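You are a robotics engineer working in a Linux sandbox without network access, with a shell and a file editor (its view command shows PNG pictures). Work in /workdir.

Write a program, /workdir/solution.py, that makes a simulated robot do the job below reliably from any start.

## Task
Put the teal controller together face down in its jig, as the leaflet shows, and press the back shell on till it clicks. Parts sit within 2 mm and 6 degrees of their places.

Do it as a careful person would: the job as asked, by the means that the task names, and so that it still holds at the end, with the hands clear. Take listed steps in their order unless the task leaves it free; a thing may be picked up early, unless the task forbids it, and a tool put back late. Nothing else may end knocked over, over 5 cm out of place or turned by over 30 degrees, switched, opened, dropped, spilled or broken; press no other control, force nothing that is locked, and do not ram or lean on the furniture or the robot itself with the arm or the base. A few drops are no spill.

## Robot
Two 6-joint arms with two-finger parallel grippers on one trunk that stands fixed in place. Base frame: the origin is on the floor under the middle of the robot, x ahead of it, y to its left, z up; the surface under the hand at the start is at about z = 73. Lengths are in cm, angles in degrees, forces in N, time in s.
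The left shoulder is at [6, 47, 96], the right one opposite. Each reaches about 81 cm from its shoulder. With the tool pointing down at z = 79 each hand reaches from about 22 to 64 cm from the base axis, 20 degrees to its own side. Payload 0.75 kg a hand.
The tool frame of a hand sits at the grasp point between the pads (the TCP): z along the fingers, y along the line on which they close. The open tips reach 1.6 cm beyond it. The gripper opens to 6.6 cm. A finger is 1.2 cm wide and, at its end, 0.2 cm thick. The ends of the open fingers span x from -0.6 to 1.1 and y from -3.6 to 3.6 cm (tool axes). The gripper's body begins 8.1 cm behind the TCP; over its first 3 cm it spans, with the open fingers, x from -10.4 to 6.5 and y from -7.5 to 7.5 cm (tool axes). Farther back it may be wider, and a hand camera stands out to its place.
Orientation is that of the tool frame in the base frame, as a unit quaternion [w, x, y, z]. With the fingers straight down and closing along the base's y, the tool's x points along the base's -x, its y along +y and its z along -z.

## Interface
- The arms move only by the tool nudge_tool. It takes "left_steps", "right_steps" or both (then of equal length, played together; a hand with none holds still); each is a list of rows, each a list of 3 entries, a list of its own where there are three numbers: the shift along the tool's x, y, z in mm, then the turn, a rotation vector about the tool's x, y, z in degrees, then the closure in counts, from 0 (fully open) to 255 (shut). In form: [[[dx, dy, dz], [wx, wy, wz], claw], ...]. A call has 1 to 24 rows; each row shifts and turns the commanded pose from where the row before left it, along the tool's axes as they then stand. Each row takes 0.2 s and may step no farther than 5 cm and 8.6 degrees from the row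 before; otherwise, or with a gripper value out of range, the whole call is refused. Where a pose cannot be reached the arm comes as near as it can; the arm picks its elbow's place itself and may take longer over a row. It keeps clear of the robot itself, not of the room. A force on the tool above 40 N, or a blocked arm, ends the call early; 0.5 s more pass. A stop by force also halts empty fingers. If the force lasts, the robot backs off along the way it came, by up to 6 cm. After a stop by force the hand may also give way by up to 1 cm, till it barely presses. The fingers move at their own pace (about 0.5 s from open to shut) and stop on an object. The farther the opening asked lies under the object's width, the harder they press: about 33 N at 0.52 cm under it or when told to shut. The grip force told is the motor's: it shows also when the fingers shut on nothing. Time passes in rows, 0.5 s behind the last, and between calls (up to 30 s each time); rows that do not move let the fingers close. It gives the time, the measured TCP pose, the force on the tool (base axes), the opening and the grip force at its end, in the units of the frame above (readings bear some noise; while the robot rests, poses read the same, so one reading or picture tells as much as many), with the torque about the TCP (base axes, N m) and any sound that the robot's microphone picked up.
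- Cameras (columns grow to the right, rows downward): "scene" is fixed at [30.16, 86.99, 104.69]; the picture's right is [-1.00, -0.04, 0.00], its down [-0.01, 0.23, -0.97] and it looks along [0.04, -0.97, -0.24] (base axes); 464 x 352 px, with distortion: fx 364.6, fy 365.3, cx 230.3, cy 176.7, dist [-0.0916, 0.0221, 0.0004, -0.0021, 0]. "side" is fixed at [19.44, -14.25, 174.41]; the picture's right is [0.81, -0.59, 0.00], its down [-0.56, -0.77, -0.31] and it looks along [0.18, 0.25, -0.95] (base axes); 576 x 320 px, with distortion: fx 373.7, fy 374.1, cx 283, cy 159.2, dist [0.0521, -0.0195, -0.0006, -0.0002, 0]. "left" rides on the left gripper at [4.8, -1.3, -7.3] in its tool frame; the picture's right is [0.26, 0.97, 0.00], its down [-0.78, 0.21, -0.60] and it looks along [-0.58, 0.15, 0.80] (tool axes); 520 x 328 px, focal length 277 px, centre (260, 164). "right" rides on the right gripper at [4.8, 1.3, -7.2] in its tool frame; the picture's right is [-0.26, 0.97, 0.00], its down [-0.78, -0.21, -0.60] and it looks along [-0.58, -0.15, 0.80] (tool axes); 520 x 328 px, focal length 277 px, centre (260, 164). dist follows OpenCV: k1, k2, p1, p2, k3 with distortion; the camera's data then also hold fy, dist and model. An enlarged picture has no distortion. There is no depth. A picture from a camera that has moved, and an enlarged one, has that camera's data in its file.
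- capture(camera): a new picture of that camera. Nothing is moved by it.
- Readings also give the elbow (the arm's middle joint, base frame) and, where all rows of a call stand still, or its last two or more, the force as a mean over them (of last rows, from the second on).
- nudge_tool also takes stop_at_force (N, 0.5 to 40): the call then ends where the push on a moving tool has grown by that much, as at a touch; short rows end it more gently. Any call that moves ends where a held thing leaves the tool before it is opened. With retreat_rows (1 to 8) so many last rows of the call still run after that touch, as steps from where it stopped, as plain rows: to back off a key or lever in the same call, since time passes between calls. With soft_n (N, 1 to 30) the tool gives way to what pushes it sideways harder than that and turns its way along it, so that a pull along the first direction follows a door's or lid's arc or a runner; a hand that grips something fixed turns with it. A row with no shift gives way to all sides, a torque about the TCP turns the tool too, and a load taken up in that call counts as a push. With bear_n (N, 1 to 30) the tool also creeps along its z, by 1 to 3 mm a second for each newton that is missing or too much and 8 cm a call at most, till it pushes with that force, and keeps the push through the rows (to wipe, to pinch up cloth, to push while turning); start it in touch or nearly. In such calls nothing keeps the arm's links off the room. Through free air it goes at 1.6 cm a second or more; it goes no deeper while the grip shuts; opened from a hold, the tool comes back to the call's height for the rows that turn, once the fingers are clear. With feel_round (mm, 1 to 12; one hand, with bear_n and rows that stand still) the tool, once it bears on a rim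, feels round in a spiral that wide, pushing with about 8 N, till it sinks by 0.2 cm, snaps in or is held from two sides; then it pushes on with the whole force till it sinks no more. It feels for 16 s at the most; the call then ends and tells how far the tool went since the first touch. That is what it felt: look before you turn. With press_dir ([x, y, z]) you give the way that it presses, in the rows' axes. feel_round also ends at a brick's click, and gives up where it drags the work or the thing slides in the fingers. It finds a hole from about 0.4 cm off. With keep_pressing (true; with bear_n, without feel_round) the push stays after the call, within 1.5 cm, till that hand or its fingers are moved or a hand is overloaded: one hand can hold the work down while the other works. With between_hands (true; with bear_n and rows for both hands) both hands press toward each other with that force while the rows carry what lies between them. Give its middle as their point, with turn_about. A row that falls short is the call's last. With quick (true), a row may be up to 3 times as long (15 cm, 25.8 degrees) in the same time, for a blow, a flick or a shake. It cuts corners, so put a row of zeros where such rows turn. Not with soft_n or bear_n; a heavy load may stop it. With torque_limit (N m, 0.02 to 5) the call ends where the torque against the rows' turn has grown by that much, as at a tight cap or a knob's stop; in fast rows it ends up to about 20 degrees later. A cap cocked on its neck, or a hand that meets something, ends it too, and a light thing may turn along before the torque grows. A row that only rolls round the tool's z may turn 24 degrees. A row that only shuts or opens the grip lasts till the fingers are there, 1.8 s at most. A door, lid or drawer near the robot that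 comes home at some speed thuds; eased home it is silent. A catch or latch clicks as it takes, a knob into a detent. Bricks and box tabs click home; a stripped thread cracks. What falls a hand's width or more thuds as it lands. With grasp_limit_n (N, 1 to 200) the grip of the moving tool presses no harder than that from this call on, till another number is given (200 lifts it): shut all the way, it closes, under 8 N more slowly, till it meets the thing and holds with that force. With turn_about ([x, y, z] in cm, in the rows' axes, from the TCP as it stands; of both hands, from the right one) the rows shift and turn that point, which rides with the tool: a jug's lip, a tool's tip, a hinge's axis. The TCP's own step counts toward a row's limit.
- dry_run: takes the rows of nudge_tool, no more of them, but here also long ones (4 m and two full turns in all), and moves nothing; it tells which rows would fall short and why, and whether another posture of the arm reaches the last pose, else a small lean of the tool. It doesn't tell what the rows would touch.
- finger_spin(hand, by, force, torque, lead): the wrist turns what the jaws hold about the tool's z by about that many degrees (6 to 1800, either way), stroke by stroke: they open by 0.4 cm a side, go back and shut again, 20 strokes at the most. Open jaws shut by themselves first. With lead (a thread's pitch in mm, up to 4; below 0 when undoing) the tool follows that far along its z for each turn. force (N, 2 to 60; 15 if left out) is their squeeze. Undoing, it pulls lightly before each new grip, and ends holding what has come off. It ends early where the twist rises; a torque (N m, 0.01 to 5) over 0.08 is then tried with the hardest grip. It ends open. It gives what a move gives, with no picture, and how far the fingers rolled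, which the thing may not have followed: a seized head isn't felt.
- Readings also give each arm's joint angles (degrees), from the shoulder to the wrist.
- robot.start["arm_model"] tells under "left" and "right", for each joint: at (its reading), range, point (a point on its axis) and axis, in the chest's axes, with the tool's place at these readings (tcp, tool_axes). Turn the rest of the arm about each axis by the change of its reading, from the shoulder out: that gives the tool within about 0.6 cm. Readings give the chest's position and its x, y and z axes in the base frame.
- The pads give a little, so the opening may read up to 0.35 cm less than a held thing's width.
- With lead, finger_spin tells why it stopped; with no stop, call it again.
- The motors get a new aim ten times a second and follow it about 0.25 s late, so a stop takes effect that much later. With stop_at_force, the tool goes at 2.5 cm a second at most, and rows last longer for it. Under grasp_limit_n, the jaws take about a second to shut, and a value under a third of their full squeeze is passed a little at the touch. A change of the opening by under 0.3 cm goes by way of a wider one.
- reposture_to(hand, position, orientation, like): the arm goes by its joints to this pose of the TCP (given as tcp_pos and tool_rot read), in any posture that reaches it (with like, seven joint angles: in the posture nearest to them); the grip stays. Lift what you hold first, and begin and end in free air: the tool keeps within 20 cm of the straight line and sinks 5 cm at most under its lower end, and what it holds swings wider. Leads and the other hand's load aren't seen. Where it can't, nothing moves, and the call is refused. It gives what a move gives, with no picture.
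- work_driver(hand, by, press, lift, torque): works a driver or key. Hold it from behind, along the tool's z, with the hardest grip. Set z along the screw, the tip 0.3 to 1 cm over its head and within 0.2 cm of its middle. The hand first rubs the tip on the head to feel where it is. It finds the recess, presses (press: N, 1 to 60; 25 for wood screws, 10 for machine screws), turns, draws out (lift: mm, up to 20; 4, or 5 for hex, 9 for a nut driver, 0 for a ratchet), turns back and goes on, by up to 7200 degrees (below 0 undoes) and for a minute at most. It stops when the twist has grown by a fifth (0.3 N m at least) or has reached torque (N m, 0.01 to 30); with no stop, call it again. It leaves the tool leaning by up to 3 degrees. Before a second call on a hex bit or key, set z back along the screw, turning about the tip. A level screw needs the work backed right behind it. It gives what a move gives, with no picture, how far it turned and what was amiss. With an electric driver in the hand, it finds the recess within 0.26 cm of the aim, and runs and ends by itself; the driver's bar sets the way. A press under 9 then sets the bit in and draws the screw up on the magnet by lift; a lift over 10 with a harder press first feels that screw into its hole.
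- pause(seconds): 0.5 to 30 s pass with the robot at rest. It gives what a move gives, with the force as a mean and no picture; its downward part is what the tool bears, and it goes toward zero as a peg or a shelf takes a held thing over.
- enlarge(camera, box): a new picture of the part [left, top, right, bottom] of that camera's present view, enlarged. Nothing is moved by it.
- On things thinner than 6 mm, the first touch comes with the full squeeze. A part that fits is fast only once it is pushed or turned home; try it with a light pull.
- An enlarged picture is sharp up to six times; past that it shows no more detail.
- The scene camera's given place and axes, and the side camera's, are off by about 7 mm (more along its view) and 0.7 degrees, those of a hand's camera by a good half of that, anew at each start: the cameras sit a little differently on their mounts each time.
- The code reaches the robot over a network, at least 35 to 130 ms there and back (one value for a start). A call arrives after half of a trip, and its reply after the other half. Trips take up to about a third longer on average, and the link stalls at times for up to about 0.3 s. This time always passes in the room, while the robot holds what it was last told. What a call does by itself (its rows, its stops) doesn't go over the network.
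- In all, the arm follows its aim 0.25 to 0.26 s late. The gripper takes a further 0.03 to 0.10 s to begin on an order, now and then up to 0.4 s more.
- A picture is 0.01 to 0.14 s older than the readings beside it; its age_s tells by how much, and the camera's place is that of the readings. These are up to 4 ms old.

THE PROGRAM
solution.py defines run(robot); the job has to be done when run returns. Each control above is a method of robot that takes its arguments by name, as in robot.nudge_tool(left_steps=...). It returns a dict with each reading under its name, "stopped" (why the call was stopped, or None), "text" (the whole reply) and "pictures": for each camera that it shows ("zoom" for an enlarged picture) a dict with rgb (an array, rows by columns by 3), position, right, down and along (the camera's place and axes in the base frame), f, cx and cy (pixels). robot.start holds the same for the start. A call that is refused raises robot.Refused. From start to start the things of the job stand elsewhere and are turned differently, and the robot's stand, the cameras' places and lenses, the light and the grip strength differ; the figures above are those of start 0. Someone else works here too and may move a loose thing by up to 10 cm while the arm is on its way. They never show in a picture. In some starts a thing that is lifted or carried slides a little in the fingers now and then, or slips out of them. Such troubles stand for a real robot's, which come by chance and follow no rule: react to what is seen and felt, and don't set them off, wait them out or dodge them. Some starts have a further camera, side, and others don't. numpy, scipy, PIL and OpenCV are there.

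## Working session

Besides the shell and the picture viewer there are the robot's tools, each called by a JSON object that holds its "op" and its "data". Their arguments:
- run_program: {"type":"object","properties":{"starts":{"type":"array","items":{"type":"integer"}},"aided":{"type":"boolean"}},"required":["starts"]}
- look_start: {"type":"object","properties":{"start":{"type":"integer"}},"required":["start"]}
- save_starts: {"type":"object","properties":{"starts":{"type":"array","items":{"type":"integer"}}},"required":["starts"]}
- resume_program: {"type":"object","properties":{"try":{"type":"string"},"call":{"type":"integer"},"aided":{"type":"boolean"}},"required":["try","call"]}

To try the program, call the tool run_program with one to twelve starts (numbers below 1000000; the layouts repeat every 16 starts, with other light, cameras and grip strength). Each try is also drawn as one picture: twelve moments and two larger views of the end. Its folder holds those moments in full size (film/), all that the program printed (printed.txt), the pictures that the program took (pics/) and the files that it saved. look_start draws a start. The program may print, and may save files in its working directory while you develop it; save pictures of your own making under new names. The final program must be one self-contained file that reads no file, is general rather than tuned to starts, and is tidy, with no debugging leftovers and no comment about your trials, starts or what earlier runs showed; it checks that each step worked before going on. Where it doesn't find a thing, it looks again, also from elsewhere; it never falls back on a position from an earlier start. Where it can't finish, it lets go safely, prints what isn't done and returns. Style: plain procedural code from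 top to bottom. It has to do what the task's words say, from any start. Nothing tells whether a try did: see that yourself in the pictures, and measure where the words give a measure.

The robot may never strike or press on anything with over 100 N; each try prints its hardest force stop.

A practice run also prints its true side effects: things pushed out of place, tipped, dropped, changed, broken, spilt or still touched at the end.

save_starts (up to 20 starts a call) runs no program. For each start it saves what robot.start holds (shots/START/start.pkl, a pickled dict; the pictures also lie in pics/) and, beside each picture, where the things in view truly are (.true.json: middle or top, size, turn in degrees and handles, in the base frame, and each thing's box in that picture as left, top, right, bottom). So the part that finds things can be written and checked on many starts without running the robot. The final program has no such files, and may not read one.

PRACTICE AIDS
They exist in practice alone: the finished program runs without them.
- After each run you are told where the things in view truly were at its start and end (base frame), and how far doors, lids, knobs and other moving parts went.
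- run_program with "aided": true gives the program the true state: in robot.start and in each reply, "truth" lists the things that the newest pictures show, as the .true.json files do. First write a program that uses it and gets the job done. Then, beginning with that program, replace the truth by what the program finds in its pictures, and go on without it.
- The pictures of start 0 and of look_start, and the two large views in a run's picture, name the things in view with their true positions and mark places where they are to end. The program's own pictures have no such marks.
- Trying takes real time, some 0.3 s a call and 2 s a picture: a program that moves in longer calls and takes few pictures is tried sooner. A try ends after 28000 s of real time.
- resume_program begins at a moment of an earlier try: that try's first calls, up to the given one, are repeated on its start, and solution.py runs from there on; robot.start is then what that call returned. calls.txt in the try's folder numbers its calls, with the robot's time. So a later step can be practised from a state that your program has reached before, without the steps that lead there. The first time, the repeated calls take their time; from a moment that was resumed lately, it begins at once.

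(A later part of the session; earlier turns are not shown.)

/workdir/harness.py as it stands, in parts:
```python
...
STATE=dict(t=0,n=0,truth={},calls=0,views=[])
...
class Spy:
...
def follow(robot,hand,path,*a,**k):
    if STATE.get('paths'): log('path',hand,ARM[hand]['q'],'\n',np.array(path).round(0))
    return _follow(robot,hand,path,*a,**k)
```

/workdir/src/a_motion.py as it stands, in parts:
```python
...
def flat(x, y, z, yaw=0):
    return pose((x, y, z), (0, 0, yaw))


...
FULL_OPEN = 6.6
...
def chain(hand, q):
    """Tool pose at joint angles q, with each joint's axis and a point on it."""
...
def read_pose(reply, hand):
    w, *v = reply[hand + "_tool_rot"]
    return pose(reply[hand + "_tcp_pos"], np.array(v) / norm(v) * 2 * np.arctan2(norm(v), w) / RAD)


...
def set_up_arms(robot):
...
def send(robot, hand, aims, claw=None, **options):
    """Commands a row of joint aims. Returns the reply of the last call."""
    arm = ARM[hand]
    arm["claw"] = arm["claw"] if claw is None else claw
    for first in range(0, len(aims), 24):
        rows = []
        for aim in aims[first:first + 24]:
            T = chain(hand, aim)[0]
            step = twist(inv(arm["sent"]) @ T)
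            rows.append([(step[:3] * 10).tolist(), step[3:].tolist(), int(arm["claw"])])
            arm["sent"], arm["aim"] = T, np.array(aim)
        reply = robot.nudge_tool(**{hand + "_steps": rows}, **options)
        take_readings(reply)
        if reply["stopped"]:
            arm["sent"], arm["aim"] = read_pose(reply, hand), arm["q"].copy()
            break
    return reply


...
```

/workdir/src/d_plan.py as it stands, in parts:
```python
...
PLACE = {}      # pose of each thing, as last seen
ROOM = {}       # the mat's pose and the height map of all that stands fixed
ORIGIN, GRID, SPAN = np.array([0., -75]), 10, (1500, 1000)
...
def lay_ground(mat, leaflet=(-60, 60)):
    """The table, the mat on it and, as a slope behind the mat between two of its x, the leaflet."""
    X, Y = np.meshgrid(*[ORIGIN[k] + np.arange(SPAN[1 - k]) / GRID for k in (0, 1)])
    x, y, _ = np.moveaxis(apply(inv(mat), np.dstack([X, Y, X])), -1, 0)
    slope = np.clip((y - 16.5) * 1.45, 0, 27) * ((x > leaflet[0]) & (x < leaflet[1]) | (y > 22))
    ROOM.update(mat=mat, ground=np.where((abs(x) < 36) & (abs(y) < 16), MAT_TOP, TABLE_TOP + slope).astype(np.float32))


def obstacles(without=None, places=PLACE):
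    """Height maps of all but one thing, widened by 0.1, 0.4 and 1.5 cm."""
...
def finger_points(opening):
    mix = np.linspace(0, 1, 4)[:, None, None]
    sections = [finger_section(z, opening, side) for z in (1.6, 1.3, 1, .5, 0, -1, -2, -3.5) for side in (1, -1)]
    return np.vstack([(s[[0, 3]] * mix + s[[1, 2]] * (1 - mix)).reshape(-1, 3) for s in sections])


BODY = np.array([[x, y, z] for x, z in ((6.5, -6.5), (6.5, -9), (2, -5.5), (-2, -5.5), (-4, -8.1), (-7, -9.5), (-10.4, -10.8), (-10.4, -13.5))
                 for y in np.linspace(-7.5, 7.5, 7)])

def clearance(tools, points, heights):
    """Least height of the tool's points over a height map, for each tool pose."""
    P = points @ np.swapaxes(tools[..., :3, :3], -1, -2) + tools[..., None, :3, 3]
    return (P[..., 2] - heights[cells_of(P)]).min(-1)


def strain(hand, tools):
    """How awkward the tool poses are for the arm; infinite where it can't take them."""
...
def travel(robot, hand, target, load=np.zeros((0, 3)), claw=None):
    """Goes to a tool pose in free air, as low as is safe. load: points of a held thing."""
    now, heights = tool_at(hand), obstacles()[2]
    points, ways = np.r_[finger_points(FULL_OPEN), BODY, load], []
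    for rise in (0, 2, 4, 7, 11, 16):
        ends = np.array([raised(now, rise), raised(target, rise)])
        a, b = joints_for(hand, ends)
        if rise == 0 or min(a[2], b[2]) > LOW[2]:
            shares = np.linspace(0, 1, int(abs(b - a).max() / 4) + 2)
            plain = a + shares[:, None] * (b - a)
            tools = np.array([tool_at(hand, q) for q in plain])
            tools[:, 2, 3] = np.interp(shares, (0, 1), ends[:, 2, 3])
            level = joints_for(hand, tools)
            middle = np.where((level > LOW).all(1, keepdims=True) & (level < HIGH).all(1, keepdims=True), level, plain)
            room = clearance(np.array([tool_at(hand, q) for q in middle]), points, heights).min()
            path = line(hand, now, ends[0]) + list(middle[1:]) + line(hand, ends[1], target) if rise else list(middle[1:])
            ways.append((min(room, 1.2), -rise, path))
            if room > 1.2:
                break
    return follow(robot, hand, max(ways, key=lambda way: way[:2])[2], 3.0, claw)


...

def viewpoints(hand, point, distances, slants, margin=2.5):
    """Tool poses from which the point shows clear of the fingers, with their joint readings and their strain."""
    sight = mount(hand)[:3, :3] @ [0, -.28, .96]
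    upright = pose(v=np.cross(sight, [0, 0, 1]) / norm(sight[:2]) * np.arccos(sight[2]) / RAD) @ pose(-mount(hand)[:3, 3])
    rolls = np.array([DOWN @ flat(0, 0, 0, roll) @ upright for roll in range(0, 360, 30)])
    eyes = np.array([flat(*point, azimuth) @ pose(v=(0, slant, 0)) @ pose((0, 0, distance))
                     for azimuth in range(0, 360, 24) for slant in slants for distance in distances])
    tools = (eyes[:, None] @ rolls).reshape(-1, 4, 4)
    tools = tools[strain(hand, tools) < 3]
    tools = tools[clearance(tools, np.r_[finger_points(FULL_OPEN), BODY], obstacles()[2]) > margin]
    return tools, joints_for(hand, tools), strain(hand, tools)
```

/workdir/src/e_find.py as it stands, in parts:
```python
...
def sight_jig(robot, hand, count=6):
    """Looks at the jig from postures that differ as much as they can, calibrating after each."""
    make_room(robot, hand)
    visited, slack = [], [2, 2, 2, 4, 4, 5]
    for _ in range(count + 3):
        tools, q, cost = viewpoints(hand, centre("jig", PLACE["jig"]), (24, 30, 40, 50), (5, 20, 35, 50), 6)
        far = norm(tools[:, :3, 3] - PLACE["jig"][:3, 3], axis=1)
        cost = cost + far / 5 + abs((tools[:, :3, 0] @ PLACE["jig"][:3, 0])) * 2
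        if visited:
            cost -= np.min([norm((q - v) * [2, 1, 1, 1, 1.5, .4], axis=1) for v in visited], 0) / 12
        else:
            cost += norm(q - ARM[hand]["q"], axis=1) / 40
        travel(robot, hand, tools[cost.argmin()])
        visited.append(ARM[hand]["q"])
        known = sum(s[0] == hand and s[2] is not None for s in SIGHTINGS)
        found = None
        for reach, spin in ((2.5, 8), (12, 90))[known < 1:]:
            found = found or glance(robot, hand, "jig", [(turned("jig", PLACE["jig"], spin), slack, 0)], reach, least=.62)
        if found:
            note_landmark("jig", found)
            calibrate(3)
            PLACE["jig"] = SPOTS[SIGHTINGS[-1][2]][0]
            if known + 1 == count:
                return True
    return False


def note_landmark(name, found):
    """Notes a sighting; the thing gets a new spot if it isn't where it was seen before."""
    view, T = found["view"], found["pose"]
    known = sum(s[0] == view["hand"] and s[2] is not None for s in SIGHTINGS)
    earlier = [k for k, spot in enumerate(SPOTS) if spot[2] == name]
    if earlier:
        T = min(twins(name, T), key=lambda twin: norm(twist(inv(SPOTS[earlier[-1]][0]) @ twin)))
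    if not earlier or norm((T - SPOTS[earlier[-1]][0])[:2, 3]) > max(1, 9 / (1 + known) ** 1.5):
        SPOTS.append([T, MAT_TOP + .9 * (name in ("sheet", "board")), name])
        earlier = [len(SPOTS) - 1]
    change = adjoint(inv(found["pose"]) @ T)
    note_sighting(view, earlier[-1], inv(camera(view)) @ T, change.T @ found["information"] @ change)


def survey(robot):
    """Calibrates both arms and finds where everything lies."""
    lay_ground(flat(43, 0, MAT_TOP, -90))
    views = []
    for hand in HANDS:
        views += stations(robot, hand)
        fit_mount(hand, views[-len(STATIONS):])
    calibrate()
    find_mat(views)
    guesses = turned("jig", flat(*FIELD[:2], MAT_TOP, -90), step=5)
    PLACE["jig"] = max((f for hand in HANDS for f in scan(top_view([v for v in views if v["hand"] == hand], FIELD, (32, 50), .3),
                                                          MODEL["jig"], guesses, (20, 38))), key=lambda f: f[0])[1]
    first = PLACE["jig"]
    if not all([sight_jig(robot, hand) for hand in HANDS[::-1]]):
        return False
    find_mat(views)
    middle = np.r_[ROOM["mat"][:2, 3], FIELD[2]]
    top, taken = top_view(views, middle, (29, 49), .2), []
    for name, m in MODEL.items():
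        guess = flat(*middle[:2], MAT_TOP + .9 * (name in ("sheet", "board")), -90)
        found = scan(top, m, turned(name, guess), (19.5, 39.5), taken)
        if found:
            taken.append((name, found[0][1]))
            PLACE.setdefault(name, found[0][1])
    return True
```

```bash
cd /workdir; cut -c1-1500 runs/016_start4/log.txt | head -1; sed -n 2,37p runs/016_start4/log.txt | cut -c1-230; tail -n +38 runs/016_start4/log.txt | sed "s/'truth'.*//" | cut -c1-2500 | head -30
```

```text
{'stopped': None, 'text': "right hand would fall short: row 19, 20, 21 (row 19: the arm would meet the robot's body; short by 1.1 cm and 0.0 degrees; no clear posture reaches the last pose from here; it does with the tool turned by [-11.0, 11.0, 0.0] degrees about the base axes)", 'right hand would fall short': "row 19, 20, 21 (row 19: the arm would meet the robot's body; short by 1.1 cm and 0.0 degrees; no clear posture reaches the last pose from here; it does with the tool turned by [-11.0, 11.0, 0.0] degrees about the base axes)", 'truth': [{'name': 'controller jig', 'centre': [47.0, -6.0, 74.5], 'size': [17.6, 9.2, 1.9], 'yaw': -90.0, 'tilt': 0, 'foot_top_z': [73.6, 75.5]}, {'name': 'front shell', 'centre': [44.0, 8.9, 74.5], 'size': [14.0, 5.8, 1.9], 'yaw': 4.0, 'tilt': 0, 'foot_top_z': [73.6, 75.5]}, {'name': 'orange pad button', 'centre': [38.2, 25.4, 74.2], 'size': [1.4, 1.4, 1.2], 'yaw': -31.0, 'tilt': 0, 'foot_top_z': [73.6, 74.8]}, {'name': 'white pad button', 'centre': [31.8, 26.8, 74.2], 'size': [1.4, 1.4, 1.2], 'yaw': -180.0, 'tilt': 0, 'foot_top_z': [73.6, 74.8]}, {'name': 'purple pad button', 'centre': [28.7, -3.7, 74.2], 'size': [1.4, 1.4, 1.2], 'yaw': -15.0, 'tilt': 0, 'foot_top_z': [73.6, 74.8]}, {'name': 'yellow pad button', 'centre': [34.7, 18.2, 74.2],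 'size': [1.4, 1.4, 1.2], 'yaw': -51.0, 'tilt': 0, 'foot_top_z': [73.6, 74.8]}, {'name': 'direction key', 'centre': [32.6, 10.1, 74.2], 'size': [2.9, 2.9, 1.2], 'yaw': -94.0, 'tilt': 0, 'foot_top_z': [73.6,
-5 0 -25 right hand would fall short: row 15, 16, 17, 18, 19, 20, 21 (row 15: the arm would meet the robot's body; short by 0.9 cm and 0.0 degrees; no clear posture reaches the last pose from here; it does with the tool turned by 
-5 0 0 right hand would fall short: row 21 (row 21: the arm would meet the robot's body; short by 0.6 cm and 0.0 degrees; no clear posture reaches the last pose from here; it does with the tool turned by [-11.0, 11.0, 0.0] degrees
-5 0 25 every row is in reach
-5 0 45 right hand would fall short: row 1, 2, 3, 4, 5, 6, 7 (row 1: joint 2 at its end (1 is at the shoulder); short by 5.6 cm and 7.0 degrees; another posture of the arm reaches the last pose)
-5 90 -25 right hand would fall short: row 17, 18, 19, 20, 21 (row 17: the arm would meet the robot's body; short by 1.0 cm and 0.0 degrees; no clear posture reaches the last pose from here)
-5 90 0 right hand would fall short: row 18, 19, 20, 21 (row 18: the arm would meet the robot's body; short by 0.5 cm and 0.0 degrees; no clear posture reaches the last pose from here)
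-5 90 25 right hand would fall short: row 1, 2, 17, 18, 19, 20, 21 (row 1: joint 2 at its end (1 is at the shoulder); short by 1.7 cm and 5.0 degrees; no clear posture reaches the last pose from here)
-5 90 45 right hand would fall short: row 1, 2, 3, 4, 5, 6, 7, 8, 9, 10, 11, 12, 13, 14, 15, 16, 17, 18, 19, 20, 21 (row 1: joint 2 at its end (1 is at the shoulder); short by 8.8 cm and 26.0 degrees; no clear posture reaches the 
-5 170 -25 every row is in reach
-5 170 0 right hand would fall short: row 21 (row 21: the arm would meet the robot's body; short by 1.0 cm and 0.0 degrees; no clear posture reaches the last pose from here; it does with the tool turned by [-9.0, 12.0, 0.0] degree
-5 170 25 right hand would fall short: row 9, 10, 11, 12, 13, 14, 15, 16, 17, 18, 19, 20, 21 (row 9: the arm would meet the robot's body; short by 0.8 cm and 0.0 degrees; no clear posture reaches the last pose from here)
-5 170 45 right hand would fall short: row 8, 9, 10, 11, 12, 13, 14, 15, 16, 17, 18, 19, 20, 21 (row 8: the arm would meet the robot's body; short by 0.9 cm and 0.0 degrees; no clear posture reaches the last pose from here)
-20 0 -25 right hand would fall short: row 15, 16, 17, 18, 19, 20, 21 (row 15: the arm would meet the robot's body; short by 0.9 cm and 0.0 degrees; no clear posture reaches the last pose from here; it does with the tool turned by
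-20 0 0 right hand would fall short: row 19, 20, 21 (row 19: the arm would meet the robot's body; short by 1.1 cm and 0.0 degrees; no clear posture reaches the last pose from here; it does with the tool turned by [-11.0, 11.0, 0.0
-20 0 25 every row is in reach
-20 0 45 every row is in reach
-20 90 -25 right hand would fall short: row 17, 18, 19, 20, 21 (row 17: the arm would meet the robot's body; short by 1.0 cm and 0.0 degrees; no clear posture reaches the last pose from here)
-20 90 0 right hand would fall short: row 18, 19, 20, 21 (row 18: the arm would meet the robot's body; short by 0.5 cm and 0.0 degrees; no clear posture reaches the last pose from here)
-20 90 25 right hand would fall short: row 17, 18, 19, 20, 21 (row 17: the arm would meet the robot's body; short by 1.0 cm and 0.0 degrees; no clear posture reaches the last pose from here)
-20 90 45 right hand would fall short: row 17, 18, 19, 20, 21 (row 17: the arm would meet the robot's body; short by 1.0 cm and 0.0 degrees; no clear posture reaches the last pose from here)
-20 170 -25 every row is in reach
-20 170 0 right hand would fall short: row 21 (row 21: the arm would meet the robot's body; short by 1.0 cm and 0.0 degrees; no clear posture reaches the last pose from here; it does with the tool turned by [-9.0, 12.0, 0.0] degre
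-20 170 25 right hand would fall short: row 9, 10, 11, 12, 13, 14, 15, 16, 17, 18, 19, 20, 21 (row 9: the arm would meet the robot's body; short by 0.8 cm and 0.0 degrees; no clear posture reaches the last pose from here)
-20 170 45 right hand would fall short: row 8, 9, 10, 11, 12, 13, 14, 15, 16, 17, 18, 19, 20, 21 (row 8: the arm would meet the robot's body; short by 0.7 cm and 0.0 degrees; no clear posture reaches the last pose from here)
-35 0 -25 right hand would fall short: row 15, 16, 17, 18, 19, 20, 21 (row 15: the arm would meet the robot's body; short by 0.9 cm and 0.0 degrees; no clear posture reaches the last pose from here)
-35 0 0 right hand would fall short: row 19, 20, 21 (row 19: the arm would meet the robot's body; short by 1.2 cm and 0.0 degrees; no clear posture reaches the last pose from here; it does with the tool turned by [-11.0, 11.0, 0.0
-35 0 25 every row is in reach
-35 0 45 every row is in reach
-35 90 -25 right hand would fall short: row 17, 18, 19, 20, 21 (row 17: the arm would meet the robot's body; short by 1.0 cm and 0.0 degrees; no clear posture reaches the last pose from here)
-35 90 0 right hand would fall short: row 17, 18, 19, 20, 21 (row 17: the arm would meet the robot's body; short by 0.6 cm and 0.0 degrees; no clear posture reaches the last pose from here)
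-35 90 25 right hand would fall short: row 17, 18, 19, 20, 21 (row 17: the arm would meet the robot's body; short by 1.0 cm and 0.0 degrees; no clear posture reaches the last pose from here)
-35 90 45 right hand would fall short: row 17, 18, 19, 20, 21 (row 17: the arm would meet the robot's body; short by 1.0 cm and 0.0 degrees; no clear posture reaches the last pose from here)
-35 170 -25 every row is in reach
-35 170 0 right hand would fall short: row 21 (row 21: the arm would meet the robot's body; short by 1.0 cm and 0.0 degrees; no clear posture reaches the last pose from here; it does with the tool turned by [-9.0, 12.0, 0.0] degre
-35 170 25 right hand would fall short: row 9, 10, 11, 12, 13, 14, 15, 16, 17, 18, 19, 20, 21 (row 9: the arm would meet the robot's body; short by 0.8 cm and 0.0 degrees; no clear posture reaches the last pose from here)
-35 170 45 right hand would fall short: row 8, 9, 10, 11, 12, 13, 14, 15, 16, 17, 18, 19, 20, 21 (row 8: the arm would meet the robot's body; short by 0.7 cm and 0.0 degrees; no clear posture reaches the last pose from here)
{'stopped': None, 'text': "time_s: 12.8\nleft_tcp_pos: [27.83, 40.02, 100.23]\nleft_tool_rot: [0.007, -0.001, 1.0, -0.01]\nleft_ft_force: [2.9, -1.0, 0.6]\nleft_wrist_torque: [0.08, 0.11, -0.03]\nleft_opening: 6.6\nleft_finger_force: 0.0\nleft_joint angles: [16.9, -24.4, 0.0, 125.1, 0.9, 78.2, 16.9]\nleft_elbow: [-0.59, 49.0, 125.8]\nright_tcp_pos: [33.22, -13.16, 87.77]\nright_tool_rot: [-0.024, 0.822, -0.128, 0.554]\nright_ft_force: [-0.3, 0.8, 2.3]\nright_wrist_torque: [-0.02, -0.06, -0.17]\nright_opening: 6.6\nright_finger_force: 0.1\nright_joint angles: [76.1, 27.9, 0.0, 116.1, -82.1, 67.5, -27.8]\nright_elbow: [10.59, -28.3, 119.71]\nright hand out of reach, approached as far as the arm can: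 row 3 (row 3: the arm would meet the robot's body; short by 1.2 cm and 6.0 degrees)\nright joints allow a turn about the tool's z of: [200.0, 0.0]\nchest position: [-0.0, -0.01, 96.0]\nchest axes: [[1.0, 0.0, 0.0], [0.0, 1.0, 0.0], [0.0, 0.0, 1.0]]", 'time_s': 12.8, 'left_tcp_pos': [27.83, 40.02, 100.23], 'left_tool_rot': [0.007, -0.001, 1.0, -0.01], 'left_ft_force': [2.9, -1.0, 0.6], 'left_wrist_torque': [0.08, 0.11, -0.03], 'left_opening': 6.6, 'left_finger_force': 0.0, 'left_joint angles': [16.9, -24.4, 0.0, 125.1, 0.9, 78.2, 16.9], 'left_elbow': [-0.59, 49.0, 125.8], 'right_tcp_pos': [33.22, -13.16, 87.77], 'right_tool_rot': [-0.024, 0.822, -0.128, 0.554], 'right_ft_force': [-0.3, 0.8, 2.3], 'right_wrist_torque': [-0.02, -0.06, -0.17], 'right_opening': 6.6, 'right_finger_force': 0.1, 'right_joint angles': [76.1, 27.9, 0.0, 116.1, -82.1, 67.5, -27.8], 'right_elbow': [10.59, -28.3, 119.71], 'right hand out of reach, approached as far as the arm can': "row 3 (row 3: the arm would meet the robot's body; short by 1.2 cm and 6.0 degrees)", "right joints allow a turn about the tool's z of": [200.0, 0.0], 'chest position': [-0.0, -0.01, 96.0], 'chest axes': [[1.0, 0.0, 0.0], [0.0, 1.0, 0.0], [0.0, 0.0, 1.0]], 
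time_s: 13.5
left_tcp_pos: [27.83, 40.02, 100.23]
left_tool_rot: [0.007, -0.001, 1.0, -0.01]
left_ft_force: [2.5, -1.5, 0.4]
left_mean force: [2.85, -1.21, 0.47]
left_wrist_torque: [0.03, 0.04, 0.01]
left_opening: 6.6
left_finger_force: 0.2
left_joint angles: [16.9, -24.4, 0.0, 125.1, 0.9, 78.2, 16.9]
left_elbow: [-0.59, 49.0, 125.8]
right_tcp_pos: [33.22, -13.16, 87.75]
right_tool_rot: [-0.024, 0.822, -0.128, 0.554]
right_ft_force: [0.9, 0.6, 2.2]
right_mean force: [0.41, 1.48, 1.98]
right_wrist_torque: [-0.04, -0.15, -0.17]
right_opening: 6.6
right_finger_force: 0.0
right_joint angles: [76.1, 27.9, 0.0, 116.1, -82.1, 67.5, -27.8]
right_elbow: [10.59, -28.3, 119.71]
right joints allow a turn about the tool's z of: [200.0, 0.0]
chest position: [-0.0, -0.01, 96.0]
chest axes: [[1.0, 0.0, 0.0], [0.0, 1.0, 0.0], [0.0, 0.0, 1.0]]
```

```bash
cd /workdir; python3 - <<'E'
s=open('src/a_motion.py').read()
s=s.replace('''"""Commands a row of joint aims. Returns the reply of the last call."""''','''"""Commands a row of joint aims. Returns the last reply, with "stopped" also set where a row fell short."""''')
s=s.replace('''        if reply["stopped"]:
            arm["sent"], arm["aim"] = read_pose(reply, hand), arm["q"].copy()
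            break
''','''        short = "out of reach" in reply["text"]
        if reply["stopped"] or short:
            arm["aim"] = arm["q"] + arm["sag"] * (not reply["stopped"])
            arm["sent"] = chain(hand, arm["aim"])[0]
            return dict(reply, stopped=reply["stopped"] or "out of reach")
''')
open('src/a_motion.py','w').write(s)
s=open('src/d_plan.py').read()
s=s.replace('''    """The table, the mat on it and, as a slope behind the mat between two of its x, the leaflet."""''','''    """The table, the mat, the robot's platform and, as a slope behind the mat between two of its x, the leaflet."""''')
s=s.replace('''    ROOM.update(mat=mat, ground=np.where((abs(x) < 36) & (abs(y) < 16), MAT_TOP, TABLE_TOP + slope).astype(np.float32))''','''    ground = np.where((abs(x) < 36) & (abs(y) < 16), MAT_TOP, TABLE_TOP + slope)
    ROOM.update(mat=mat, ground=np.where(X < 16, 88, ground).astype(np.float32))''')
s=s.replace('''(-10.4, -10.8), (-10.4, -13.5))
                 for y in np.linspace(-7.5, 7.5, 7)])''','''(-10.4, -10.8), (-10.4, -14))
                 for y in np.linspace(-7.5, 7.5, 7)] + list(itertools.product((-4, 4), (-4, 4), (-14, -18, -22))))''')
s=s.replace('''ways.append((min(room, 1.2), -rise, path))
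            if room > 1.2:''','''ways.append((room, path))
            if room > ROOM["margin"]:''')
s=s.replace('''    return follow(robot, hand, max(ways, key=lambda way: way[:2])[2], 3.0, claw)''','''    return not follow(robot, hand, max(ways, key=lambda way: way[0])[1], 3.0, claw)["stopped"]''')
s=s.replace('''def viewpoints(hand, point, distances, slants, margin=2.5):''','''def viewpoints(hand, point, distances, slants):''')
s=s.replace('''    tools = tools[strain(hand, tools) < 3]
    tools = tools[clearance(tools, np.r_[finger_points(FULL_OPEN), BODY], obstacles()[2]) > margin]''','''    tools = tools[(strain(hand, tools) < 3) & (tools[:, 2, 2] < -.7)]
    tools = tools[clearance(tools, np.r_[finger_points(FULL_OPEN), BODY], obstacles()[2]) > ROOM["margin"] + 1.5]''')
s=s.replace("ROOM = {}       # the mat's pose and the height map of all that stands fixed","ROOM = {}       # the mat's pose, the height map of all that stands fixed and the margin kept from it")
open('src/d_plan.py','w').write(s)
s=open('src/e_find.py').read()
s=s.replace("(24, 30, 40, 50), (5, 20, 35, 50), 6)","(24, 30, 40, 50), (5, 20, 35, 50))")
s=s.replace("@ PLACE[\"jig\"][:3, 0])) * 2\n","@ PLACE[\"jig\"][:3, 0])) * 2 + np.maximum(40 - q[:, 4], 0) / 3\n")
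s=s.replace("max(1, 9 / (1 + known) ** 1.5)","max(1.5, 10 / (1 + known))")
s=s.replace('''    lay_ground(flat(43, 0, MAT_TOP, -90))
''','''    lay_ground(flat(43, 0, MAT_TOP, -90))
    ROOM["margin"] = 7
''')
s=s.replace('''    first = PLACE["jig"]
''','')
s=s.replace('''            PLACE.setdefault(name, found[0][1])
''','''            PLACE.setdefault(name, found[0][1])
    ROOM["margin"] = 1.2
''')
open('src/e_find.py','w').write(s)
E
cat > solution.py <<'E'
import glob
for _f in sorted(glob.glob('/workdir/src/[a-y]_*.py'))+['/workdir/harness.py']: exec(compile(open(_f).read(),_f,'exec'))
def run(robot):
    robot=Spy(robot); set_up_arms(robot); t=time.time()
    print(survey(robot), STATE['t'], STATE['calls'], time.time()-t)
E
sed -i "s/reply\['text'\]\[:700\].replace('\\\\n',' | ')/[l for l in reply['text'].split('\\\\n') if 'short' in l]/" harness.py; tail -9 harness.py | head -5
```

```text
    _take(reply)
    for h in HANDS:
        a=ARM[h]
        if 'aim' in a and abs(a['aim']-a['q']).max()>STATE.get('devlim',3.5) or 'short' in reply.get('text',''):
            log('DEVIATE',h,'aim',a.get('aim'),'q',a['q'],[l for l in reply['text'].split('\n') if 'short' in l])
```

{"op": "run_program", "data": {"starts": [4,1,2,3,6,9,12,14], "aided": true}}

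```text
start 4: the program ran to its end; ended at 180 s after 73 calls; force stops 0; side effects: none; picture: runs/017_start4/film.png
truly, at the start (base frame, cm): controller jig middle [47.0, -6.0, 74.5], turned -90.0 degrees; front shell middle [44.0, 8.9, 74.5], turned 4.0 degrees; orange pad button middle [38.2, 25.4, 74.2], turned -31.0 degrees; white pad button middle [31.8, 26.8, 74.2], turned -180.0 degrees; purple pad button middle [28.7, -3.7, 74.2], turned -15.0 degrees; yellow pad button middle [34.7, 18.2, 74.2], turned -51.0 degrees; direction key middle [32.6, 10.1, 74.2], turned -94.0 degrees; rubber key sheet middle [35.5, -4.0, 74.7], turned -94.0 degrees; main board middle [52.5, -25.5, 74.8], turned -97.0 degrees; pouch battery middle [46.8, -38.3, 74.0], turned -2.0 degrees; vibration motor middle [51.3, -36.6, 74.1], turned 57.0 degrees; back shell middle [30.6, -26.0, 74.5], turned 124.0 degrees; project mat middle [43.0, -6.0, 73.7], turned -90.0 degrees; controller leaflet middle [69.6, -0.2, 86.3], turned -90.0 degrees
truly, at the end (base frame, cm): controller jig middle [47.0, -6.0, 74.5], turned -90.0 degrees; front shell middle [44.0, 8.9, 74.5], turned 4.0 degrees; orange pad button middle [38.2, 25.4, 74.2], turned -31.0 degrees; white pad button middle [31.8, 26.8, 74.2], turned -180.0 degrees; purple pad button middle [28.7, -3.7, 74.2], turned -15.0 degrees; yellow pad button middle [34.7, 18.2, 74.2], turned -51.0 degrees; direction key middle [32.6, 10.1, 74.2], turned -94.0 degrees; rubber key sheet middle [35.5, -4.0, 74.7], turned -94.0 degrees; main board middle [52.5, -25.5, 74.8], turned -97.0 degrees; pouch battery middle [46.8, -38.3, 74.0], turned -2.0 degrees; vibration motor middle [51.3, -36.6, 74.1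], turned 57.0 degrees; back shell middle [30.6, -26.0, 74.5], turned 124.0 degrees; project mat middle [43.0, -6.0, 73.7], turned -90.0 degrees; controller leaflet middle [69.6, -0.2, 86.3], turned -90.0 degrees
True 179.8 73 222.43166613578796

start 1: the program ran to its end; ended at 148 s after 65 calls; force stops 0; side effects: none; picture: runs/017_start1/film.png
truly, at the start (base frame, cm): controller jig middle [57.6, 23.3, 74.5], turned -83.0 degrees; front shell middle [58.8, 44.4, 74.5], turned -95.0 degrees; orange pad button middle [33.7, 29.0, 74.2], turned -47.0 degrees; white pad button middle [32.9, 16.0, 74.2], turned -56.0 degrees; purple pad button middle [48.2, 34.0, 74.2], turned 85.0 degrees; yellow pad button middle [44.1, 34.2, 74.2], turned -111.0 degrees; direction key middle [46.6, 21.6, 74.2], turned 85.0 degrees; rubber key sheet middle [40.5, 21.0, 74.7], turned -94.0 degrees; main board middle [57.5, -0.5, 74.8], turned -97.0 degrees; pouch battery middle [50.0, -13.4, 74.0], turned 87.0 degrees; vibration motor middle [42.7, 9.7, 74.1], turned -14.0 degrees; back shell middle [40.9, -5.8, 74.5], turned 120.0 degrees; project mat middle [48.0, 19.0, 73.7], turned -90.0 degrees
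truly, at the end (base frame, cm): controller jig middle [57.6, 23.3, 74.5], turned -83.0 degrees; front shell middle [58.8, 44.4, 74.5], turned -95.0 degrees; orange pad button middle [33.7, 29.0, 74.2], turned -47.0 degrees; white pad button middle [32.9, 16.0, 74.2], turned -56.0 degrees; purple pad button middle [48.2, 34.0, 74.2], turned 85.0 degrees; yellow pad button middle [44.1, 34.2, 74.2], turned -111.0 degrees; direction key middle [46.6, 21.6, 74.2], turned 85.0 degrees; rubber key sheet middle [40.5, 21.0, 74.7], turned -94.0 degrees; main board middle [57.5, -0.5, 74.8], turned -97.0 degrees; pouch battery middle [50.0, -13.4, 74.0], turned 87.0 degrees; vibration motor middle [42.7, 9.7, 74.1], turned -14.0 degrees; back shell middle [40.9, -5.8, 74.5], turned 120.0 degrees; controller leaflet middle [77.4, 27.2, 86.3], turned -93.0 degrees; project mat middle [48.0, 19.0, 73.7], turned -90.0 degrees
True 147.7 65 177.59610772132874

start 2: the program ran to its end; ended at 172 s after 70 calls; force stops 0; side effects: none; picture: runs/017_start2/film.png
truly, at the start (base frame, cm): controller jig middle [56.7, -6.2, 74.5], turned 107.0 degrees; front shell middle [56.6, 15.8, 74.5], turned -176.0 degrees; orange pad button middle [45.8, 22.4, 74.2], turned 78.0 degrees; white pad button middle [51.3, 7.6, 74.2], turned 149.0 degrees; purple pad button middle [44.5, 2.7, 74.2], turned -37.0 degrees; yellow pad button middle [30.1, 9.7, 73.6], turned 91.0 degrees; direction key middle [44.8, 14.2, 74.2], turned 93.0 degrees; rubber key sheet middle [40.5, -9.0, 74.7], turned -94.0 degrees; main board middle [57.5, -30.5, 74.8], turned -97.0 degrees; pouch battery middle [50.2, -20.8, 74.0], turned 85.0 degrees; vibration motor middle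 [53.0, -44.1, 74.1], turned -168.0 degrees; back shell middle [35.6, -27.7, 74.5], turned 95.0 degrees; project mat middle [48.0, -11.0, 73.7], turned -90.0 degrees; controller leaflet middle [77.5, -9.7, 86.3], turned -89.0 degrees
truly, at the end (base frame, cm): controller jig middle [56.7, -6.2, 74.5], turned 107.0 degrees; front shell middle [56.6, 15.8, 74.5], turned -176.0 degrees; orange pad button middle [45.8, 22.4, 74.2], turned 78.0 degrees; white pad button middle [51.3, 7.6, 74.2], turned 149.0 degrees; purple pad button middle [44.5, 2.7, 74.2], turned -37.0 degrees; yellow pad button middle [30.1, 9.7, 73.6], turned 91.0 degrees; direction key middle [44.8, 14.2, 74.2], turned 93.0 degrees; rubber key sheet middle [40.5, -9.0, 74.7], turned -94.0 degrees; main board middle [57.5, -30.5, 74.8], turned -97.0 degrees; pouch battery middle [50.2, -20.8, 74.0], turned 85.0 degrees; vibration motor middle [53.0, -44.1, 74.1], turned -168.0 degrees; back shell middle [35.6, -27.7, 74.5], turned 95.0 degrees; project mat middle [48.0, -11.0, 73.7], turned -90.0 degrees; controller leaflet middle [77.5, -9.7, 86.3], turned -89.0 degrees
True 172.1 70 190.21141242980957

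start 3: the program ran to its end; ended at 159 s after 67 calls; force stops 0; side effects: none; picture: runs/017_start3/film.png
truly, at the start (base frame, cm): controller jig middle [52.0, -6.0, 74.5], turned -90.0 degrees; front shell middle [57.5, 13.0, 74.5], turned -84.0 degrees; orange pad button middle [35.8, 22.0, 74.2], turned 168.0 degrees; white pad button middle [50.4, 19.7, 74.2], turned -149.0 degrees; purple pad button middle [38.1, 28.6, 74.2], turned 75.0 degrees; yellow pad button middle [36.3, 6.2, 74.2], turned 23.0 degrees; direction key middle [31.6, -8.5, 74.1], turned -84.0 degrees; rubber key sheet middle [40.5, -4.0, 74.7], turned -94.0 degrees; main board middle [57.5, -25.5, 74.8], turned -97.0 degrees; pouch battery middle [60.1, -6.5, 74.0], turned -31.0 degrees; vibration motor middle [36.3, -14.4, 74.1], turned -36.0 degrees; back shell middle [49.6, -32.1, 74.5], turned -91.0 degrees; project mat middle [48.0, -6.0, 73.7], turned -90.0 degrees
truly, at the end (base frame, cm): controller jig middle [52.0, -6.0, 74.5], turned -90.0 degrees; front shell middle [57.5, 13.0, 74.5], turned -84.0 degrees; orange pad button middle [35.8, 22.0, 74.2], turned 168.0 degrees; white pad button middle [50.4, 19.7, 74.2], turned -149.0 degrees; purple pad button middle [38.1, 28.6, 74.2], turned 75.0 degrees; yellow pad button middle [36.3, 6.2, 74.2], turned 23.0 degrees; direction key middle [31.6, -8.5, 74.1], turned -84.0 degrees; rubber key sheet middle [40.5, -4.0, 74.7], turned -94.0 degrees; main board middle [57.5, -25.5, 74.8], turned -97.0 degrees; pouch battery middle [60.1, -6.5, 74.0], turned -31.0 degrees; vibration motor middle [36.3, -14.4, 74.1], turned -36.0 degrees; back shell middle [49.6, -32.1, 74.5], turned -91.0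 degrees; project mat middle [48.0, -6.0, 73.7], turned -90.0 degrees; controller leaflet middle [77.6, -3.4, 86.3], turned -95.0 degrees
True 158.4 67 178.6298053264618

start 6: the program ran to its end; ended at 159 s after 66 calls; force stops 0; side effects: none; picture: runs/017_start6/film.png
truly, at the start (base frame, cm): controller jig middle [53.0, 7.0, 74.5], turned 91.0 degrees; front shell middle [35.6, 31.0, 74.5], turned -125.0 degrees; orange pad button middle [51.8, 24.9, 74.2], turned -70.0 degrees; white pad button middle [54.5, 29.4, 74.2], turned 55.0 degrees; purple pad button middle [33.8, -1.6, 74.2], turned 34.0 degrees; yellow pad button middle [60.3, -2.4, 74.2], turned 91.0 degrees; direction key middle [47.7, 27.4, 74.2], turned 3.0 degrees; rubber key sheet middle [40.5, 1.0, 74.7], turned -94.0 degrees; main board middle [57.5, -20.5, 74.8], turned -97.0 degrees; pouch battery middle [33.9, -16.7, 74.0], turned 161.0 degrees; vibration motor middle [44.8, -10.4, 74.1], turned 73.0 degrees; back shell middle [36.0, -27.6, 74.5], turned 63.0 degrees; project mat middle [48.0, -1.0, 73.7], turned -90.0 degrees
truly, at the end (base frame, cm): controller jig middle [53.0, 7.0, 74.5], turned 91.0 degrees; front shell middle [35.6, 31.0, 74.5], turned -125.0 degrees; purple pad button middle [33.8, -1.6, 74.2], turned 34.0 degrees; yellow pad button middle [60.3, -2.4, 74.2], turned 91.0 degrees; direction key middle [47.7, 27.4, 74.2], turned 3.0 degrees; rubber key sheet middle [40.5, 1.0, 74.7], turned -94.0 degrees; main board middle [57.5, -20.5, 74.8], turned -97.0 degrees; pouch battery middle [33.9, -16.7, 74.0], turned 161.0 degrees; vibration motor middle [44.8, -10.4, 74.1], turned 73.0 degrees; back shell middle [36.0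, -27.6, 74.5], turned 63.0 degrees; project mat middle [48.0, -1.0, 73.7], turned -90.0 degrees; controller leaflet middle [79.0, 0.1, 86.3], turned -87.0 degrees
True 159.1 66 175.38908886909485

start 9: the program ran to its end; ended at 163 s after 71 calls; force stops 0; side effects: none; picture: runs/017_start9/film.png
truly, at the start (base frame, cm): controller jig middle [47.0, -6.0, 74.5], turned -90.0 degrees; front shell middle [53.1, 17.1, 74.5], turned -77.0 degrees; orange pad button middle [31.1, 4.8, 74.2], turned 148.0 degrees; white pad button middle [27.4, -7.7, 74.2], turned -57.0 degrees; purple pad button middle [39.9, 15.6, 74.2], turned -122.0 degrees; yellow pad button middle [45.8, 7.7, 74.2], turned 35.0 degrees; direction key middle [28.9, 21.0, 74.2], turned -177.0 degrees; rubber key sheet middle [35.5, -4.0, 74.7], turned -94.0 degrees; main board middle [52.5, -25.5, 74.8], turned -97.0 degrees; pouch battery middle [44.4, -26.6, 74.0], turned -20.0 degrees; vibration motor middle [34.0, -14.7, 74.1], turned -150.0 degrees; back shell middle [33.3, -33.7, 74.5], turned 35.0 degrees; project mat middle [43.0, -6.0, 73.7], turned -90.0 degrees
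truly, at the end (base frame, cm): controller jig middle [47.0, -6.0, 74.5], turned -90.0 degrees; front shell middle [53.1, 17.1, 74.5], turned -77.0 degrees; orange pad button middle [31.1, 4.8, 74.2], turned 148.0 degrees; white pad button middle [27.4, -7.7, 74.2], turned -57.0 degrees; purple pad button middle [39.9, 15.6, 74.2], turned -122.0 degrees; yellow pad button middle [45.8, 7.7, 74.2], turned 35.0 degrees; direction key middle [28.9, 21.0, 74.2], turned -177.0 degrees; rubber key sheet middle [35.5, -4.0, 74.7], turned -94.0 degrees; main board middle [52.5, -25.5, 74.8], turned -97.0 degrees; pouch battery middle [44.4, -26.6, 74.0], turned -20.0 degrees; vibration motor middle [34.0, -14.7, 74.1], turned -150.0 degrees; back shell middle [33.3, -33.7, 74.5], turned 35.0 degrees; project mat middle [43.0, -6.0, 73.7], turned -90.0 degrees; controller leaflet middle [73.0, -3.9, 86.3], turned -85.0 degrees
True 162.8 71 182.39843463897705

start 12: the program ran to its end; ended at 152 s after 67 calls; force stops 0; side effects: none; picture: runs/017_start12/film.png
truly, at the start (base frame, cm): controller jig middle [46.3, 4.2, 74.5], turned -102.0 degrees; front shell middle [44.8, 25.2, 74.5], turned 101.0 degrees; orange pad button middle [27.8, -11.8, 74.2], turned -142.0 degrees; white pad button middle [37.2, 13.3, 74.2], turned -153.0 degrees; purple pad button middle [52.2, 17.9, 74.2], turned 13.0 degrees; yellow pad button middle [30.2, 17.2, 74.2], turned -177.0 degrees; direction key middle [55.8, 0.2, 74.2], turned -23.0 degrees; rubber key sheet middle [35.5, -4.0, 74.7], turned -94.0 degrees; main board middle [52.5, -25.5, 74.8], turned -97.0 degrees; pouch battery middle [51.3, -35.5, 74.0], turned -118.0 degrees; vibration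 motor middle [35.2, -15.3, 74.1], turned -108.0 degrees; back shell middle [33.7, -30.0, 74.5], turned -162.0 degrees; project mat middle [43.0, -6.0, 73.7], turned -90.0 degrees; controller leaflet middle [72.3, 3.9, 86.3], turned -87.0 degrees
truly, at the end (base frame, cm): controller jig middle [46.3, 4.2, 74.5], turned -102.0 degrees; front shell middle [44.8, 25.2, 74.5], turned 101.0 degrees; orange pad button middle [27.8, -11.8, 74.2], turned -142.0 degrees; white pad button middle [37.2, 13.3, 74.2], turned -153.0 degrees; purple pad button middle [52.2, 17.9, 74.2], turned 13.0 degrees; yellow pad button middle [30.2, 17.2, 74.2], turned -177.0 degrees; direction key middle [55.8, 0.2, 74.2], turned -23.0 degrees; rubber key sheet middle [35.5, -4.0, 74.7], turned -94.0 degrees; main board middle [52.5, -25.5, 74.8], turned -97.0 degrees; pouch battery middle [51.3, -35.5, 74.0], turned -118.0 degrees; vibration motor middle [35.2, -15.3, 74.1], turned -108.0 degrees; back shell middle [33.7, -30.0, 74.5], turned -162.0 degrees; project mat middle [43.0, -6.0, 73.7], turned -90.0 degrees; controller leaflet middle [72.3, 3.9, 86.3], turned -87.0 degrees
True 152.4 67 173.49210453033447

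start 14: the program ran to its end; ended at 162 s after 67 calls; force stops 0; side effects: none; picture: runs/017_start14/film.png
truly, at the start (base frame, cm): controller jig middle [52.0, -1.0, 74.5], turned -90.0 degrees; front shell middle [42.8, 31.0, 74.5], turned -172.0 degrees; orange pad button middle [60.0, 26.0, 74.2], turned 94.0 degrees; white pad button middle [32.7, -3.0, 74.2], turned 24.0 degrees; purple pad button middle [41.0, -8.4, 74.2], turned 117.0 degrees; yellow pad button middle [50.0, 21.0, 74.2], turned -77.0 degrees; direction key middle [32.9, 21.5, 74.2], turned -155.0 degrees; rubber key sheet middle [40.5, 1.0, 74.7], turned -94.0 degrees; main board middle [57.5, -20.5, 74.8], turned -97.0 degrees; pouch battery middle [46.5, -17.0, 74.0], turned 20.0 degrees; vibration motor middle [64.4, -25.1, 74.0], turned -38.0 degrees; back shell middle [54.4, -33.3, 74.5], turned 163.0 degrees; project mat middle [48.0, -1.0, 73.7], turned -90.0 degrees
truly, at the end (base frame, cm): controller jig middle [52.0, -1.0, 74.5], turned -90.0 degrees; front shell middle [42.8, 31.0, 74.5], turned -172.0 degrees; orange pad button middle [60.0, 26.0, 74.2], turned 94.0 degrees; white pad button middle [32.7, -3.0, 74.2], turned 24.0 degrees; purple pad button middle [41.0, -8.4, 74.2], turned 117.0 degrees; yellow pad button middle [50.0, 21.0, 74.2], turned -77.0 degrees; direction key middle [32.9, 21.5, 74.2], turned -155.0 degrees; rubber key sheet middle [40.5, 1.0, 74.7], turned -94.0 degrees; main board middle [57.5, -20.5, 74.8], turned -97.0 degrees; pouch battery middle [46.5, -17.0, 74.0], turned 20.0 degrees; vibration motor middle [64.4, -25.1, 74.0], turned -38.0 degrees; back shell middle [54.4, -33.3, 74.5], turned 163.0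 degrees; project mat middle [48.0, -1.0, 73.7], turned -90.0 degrees; controller leaflet middle [78.8, -0.2, 86.3], turned -89.0 degrees
True 162.0 67 195.88442850112915
```

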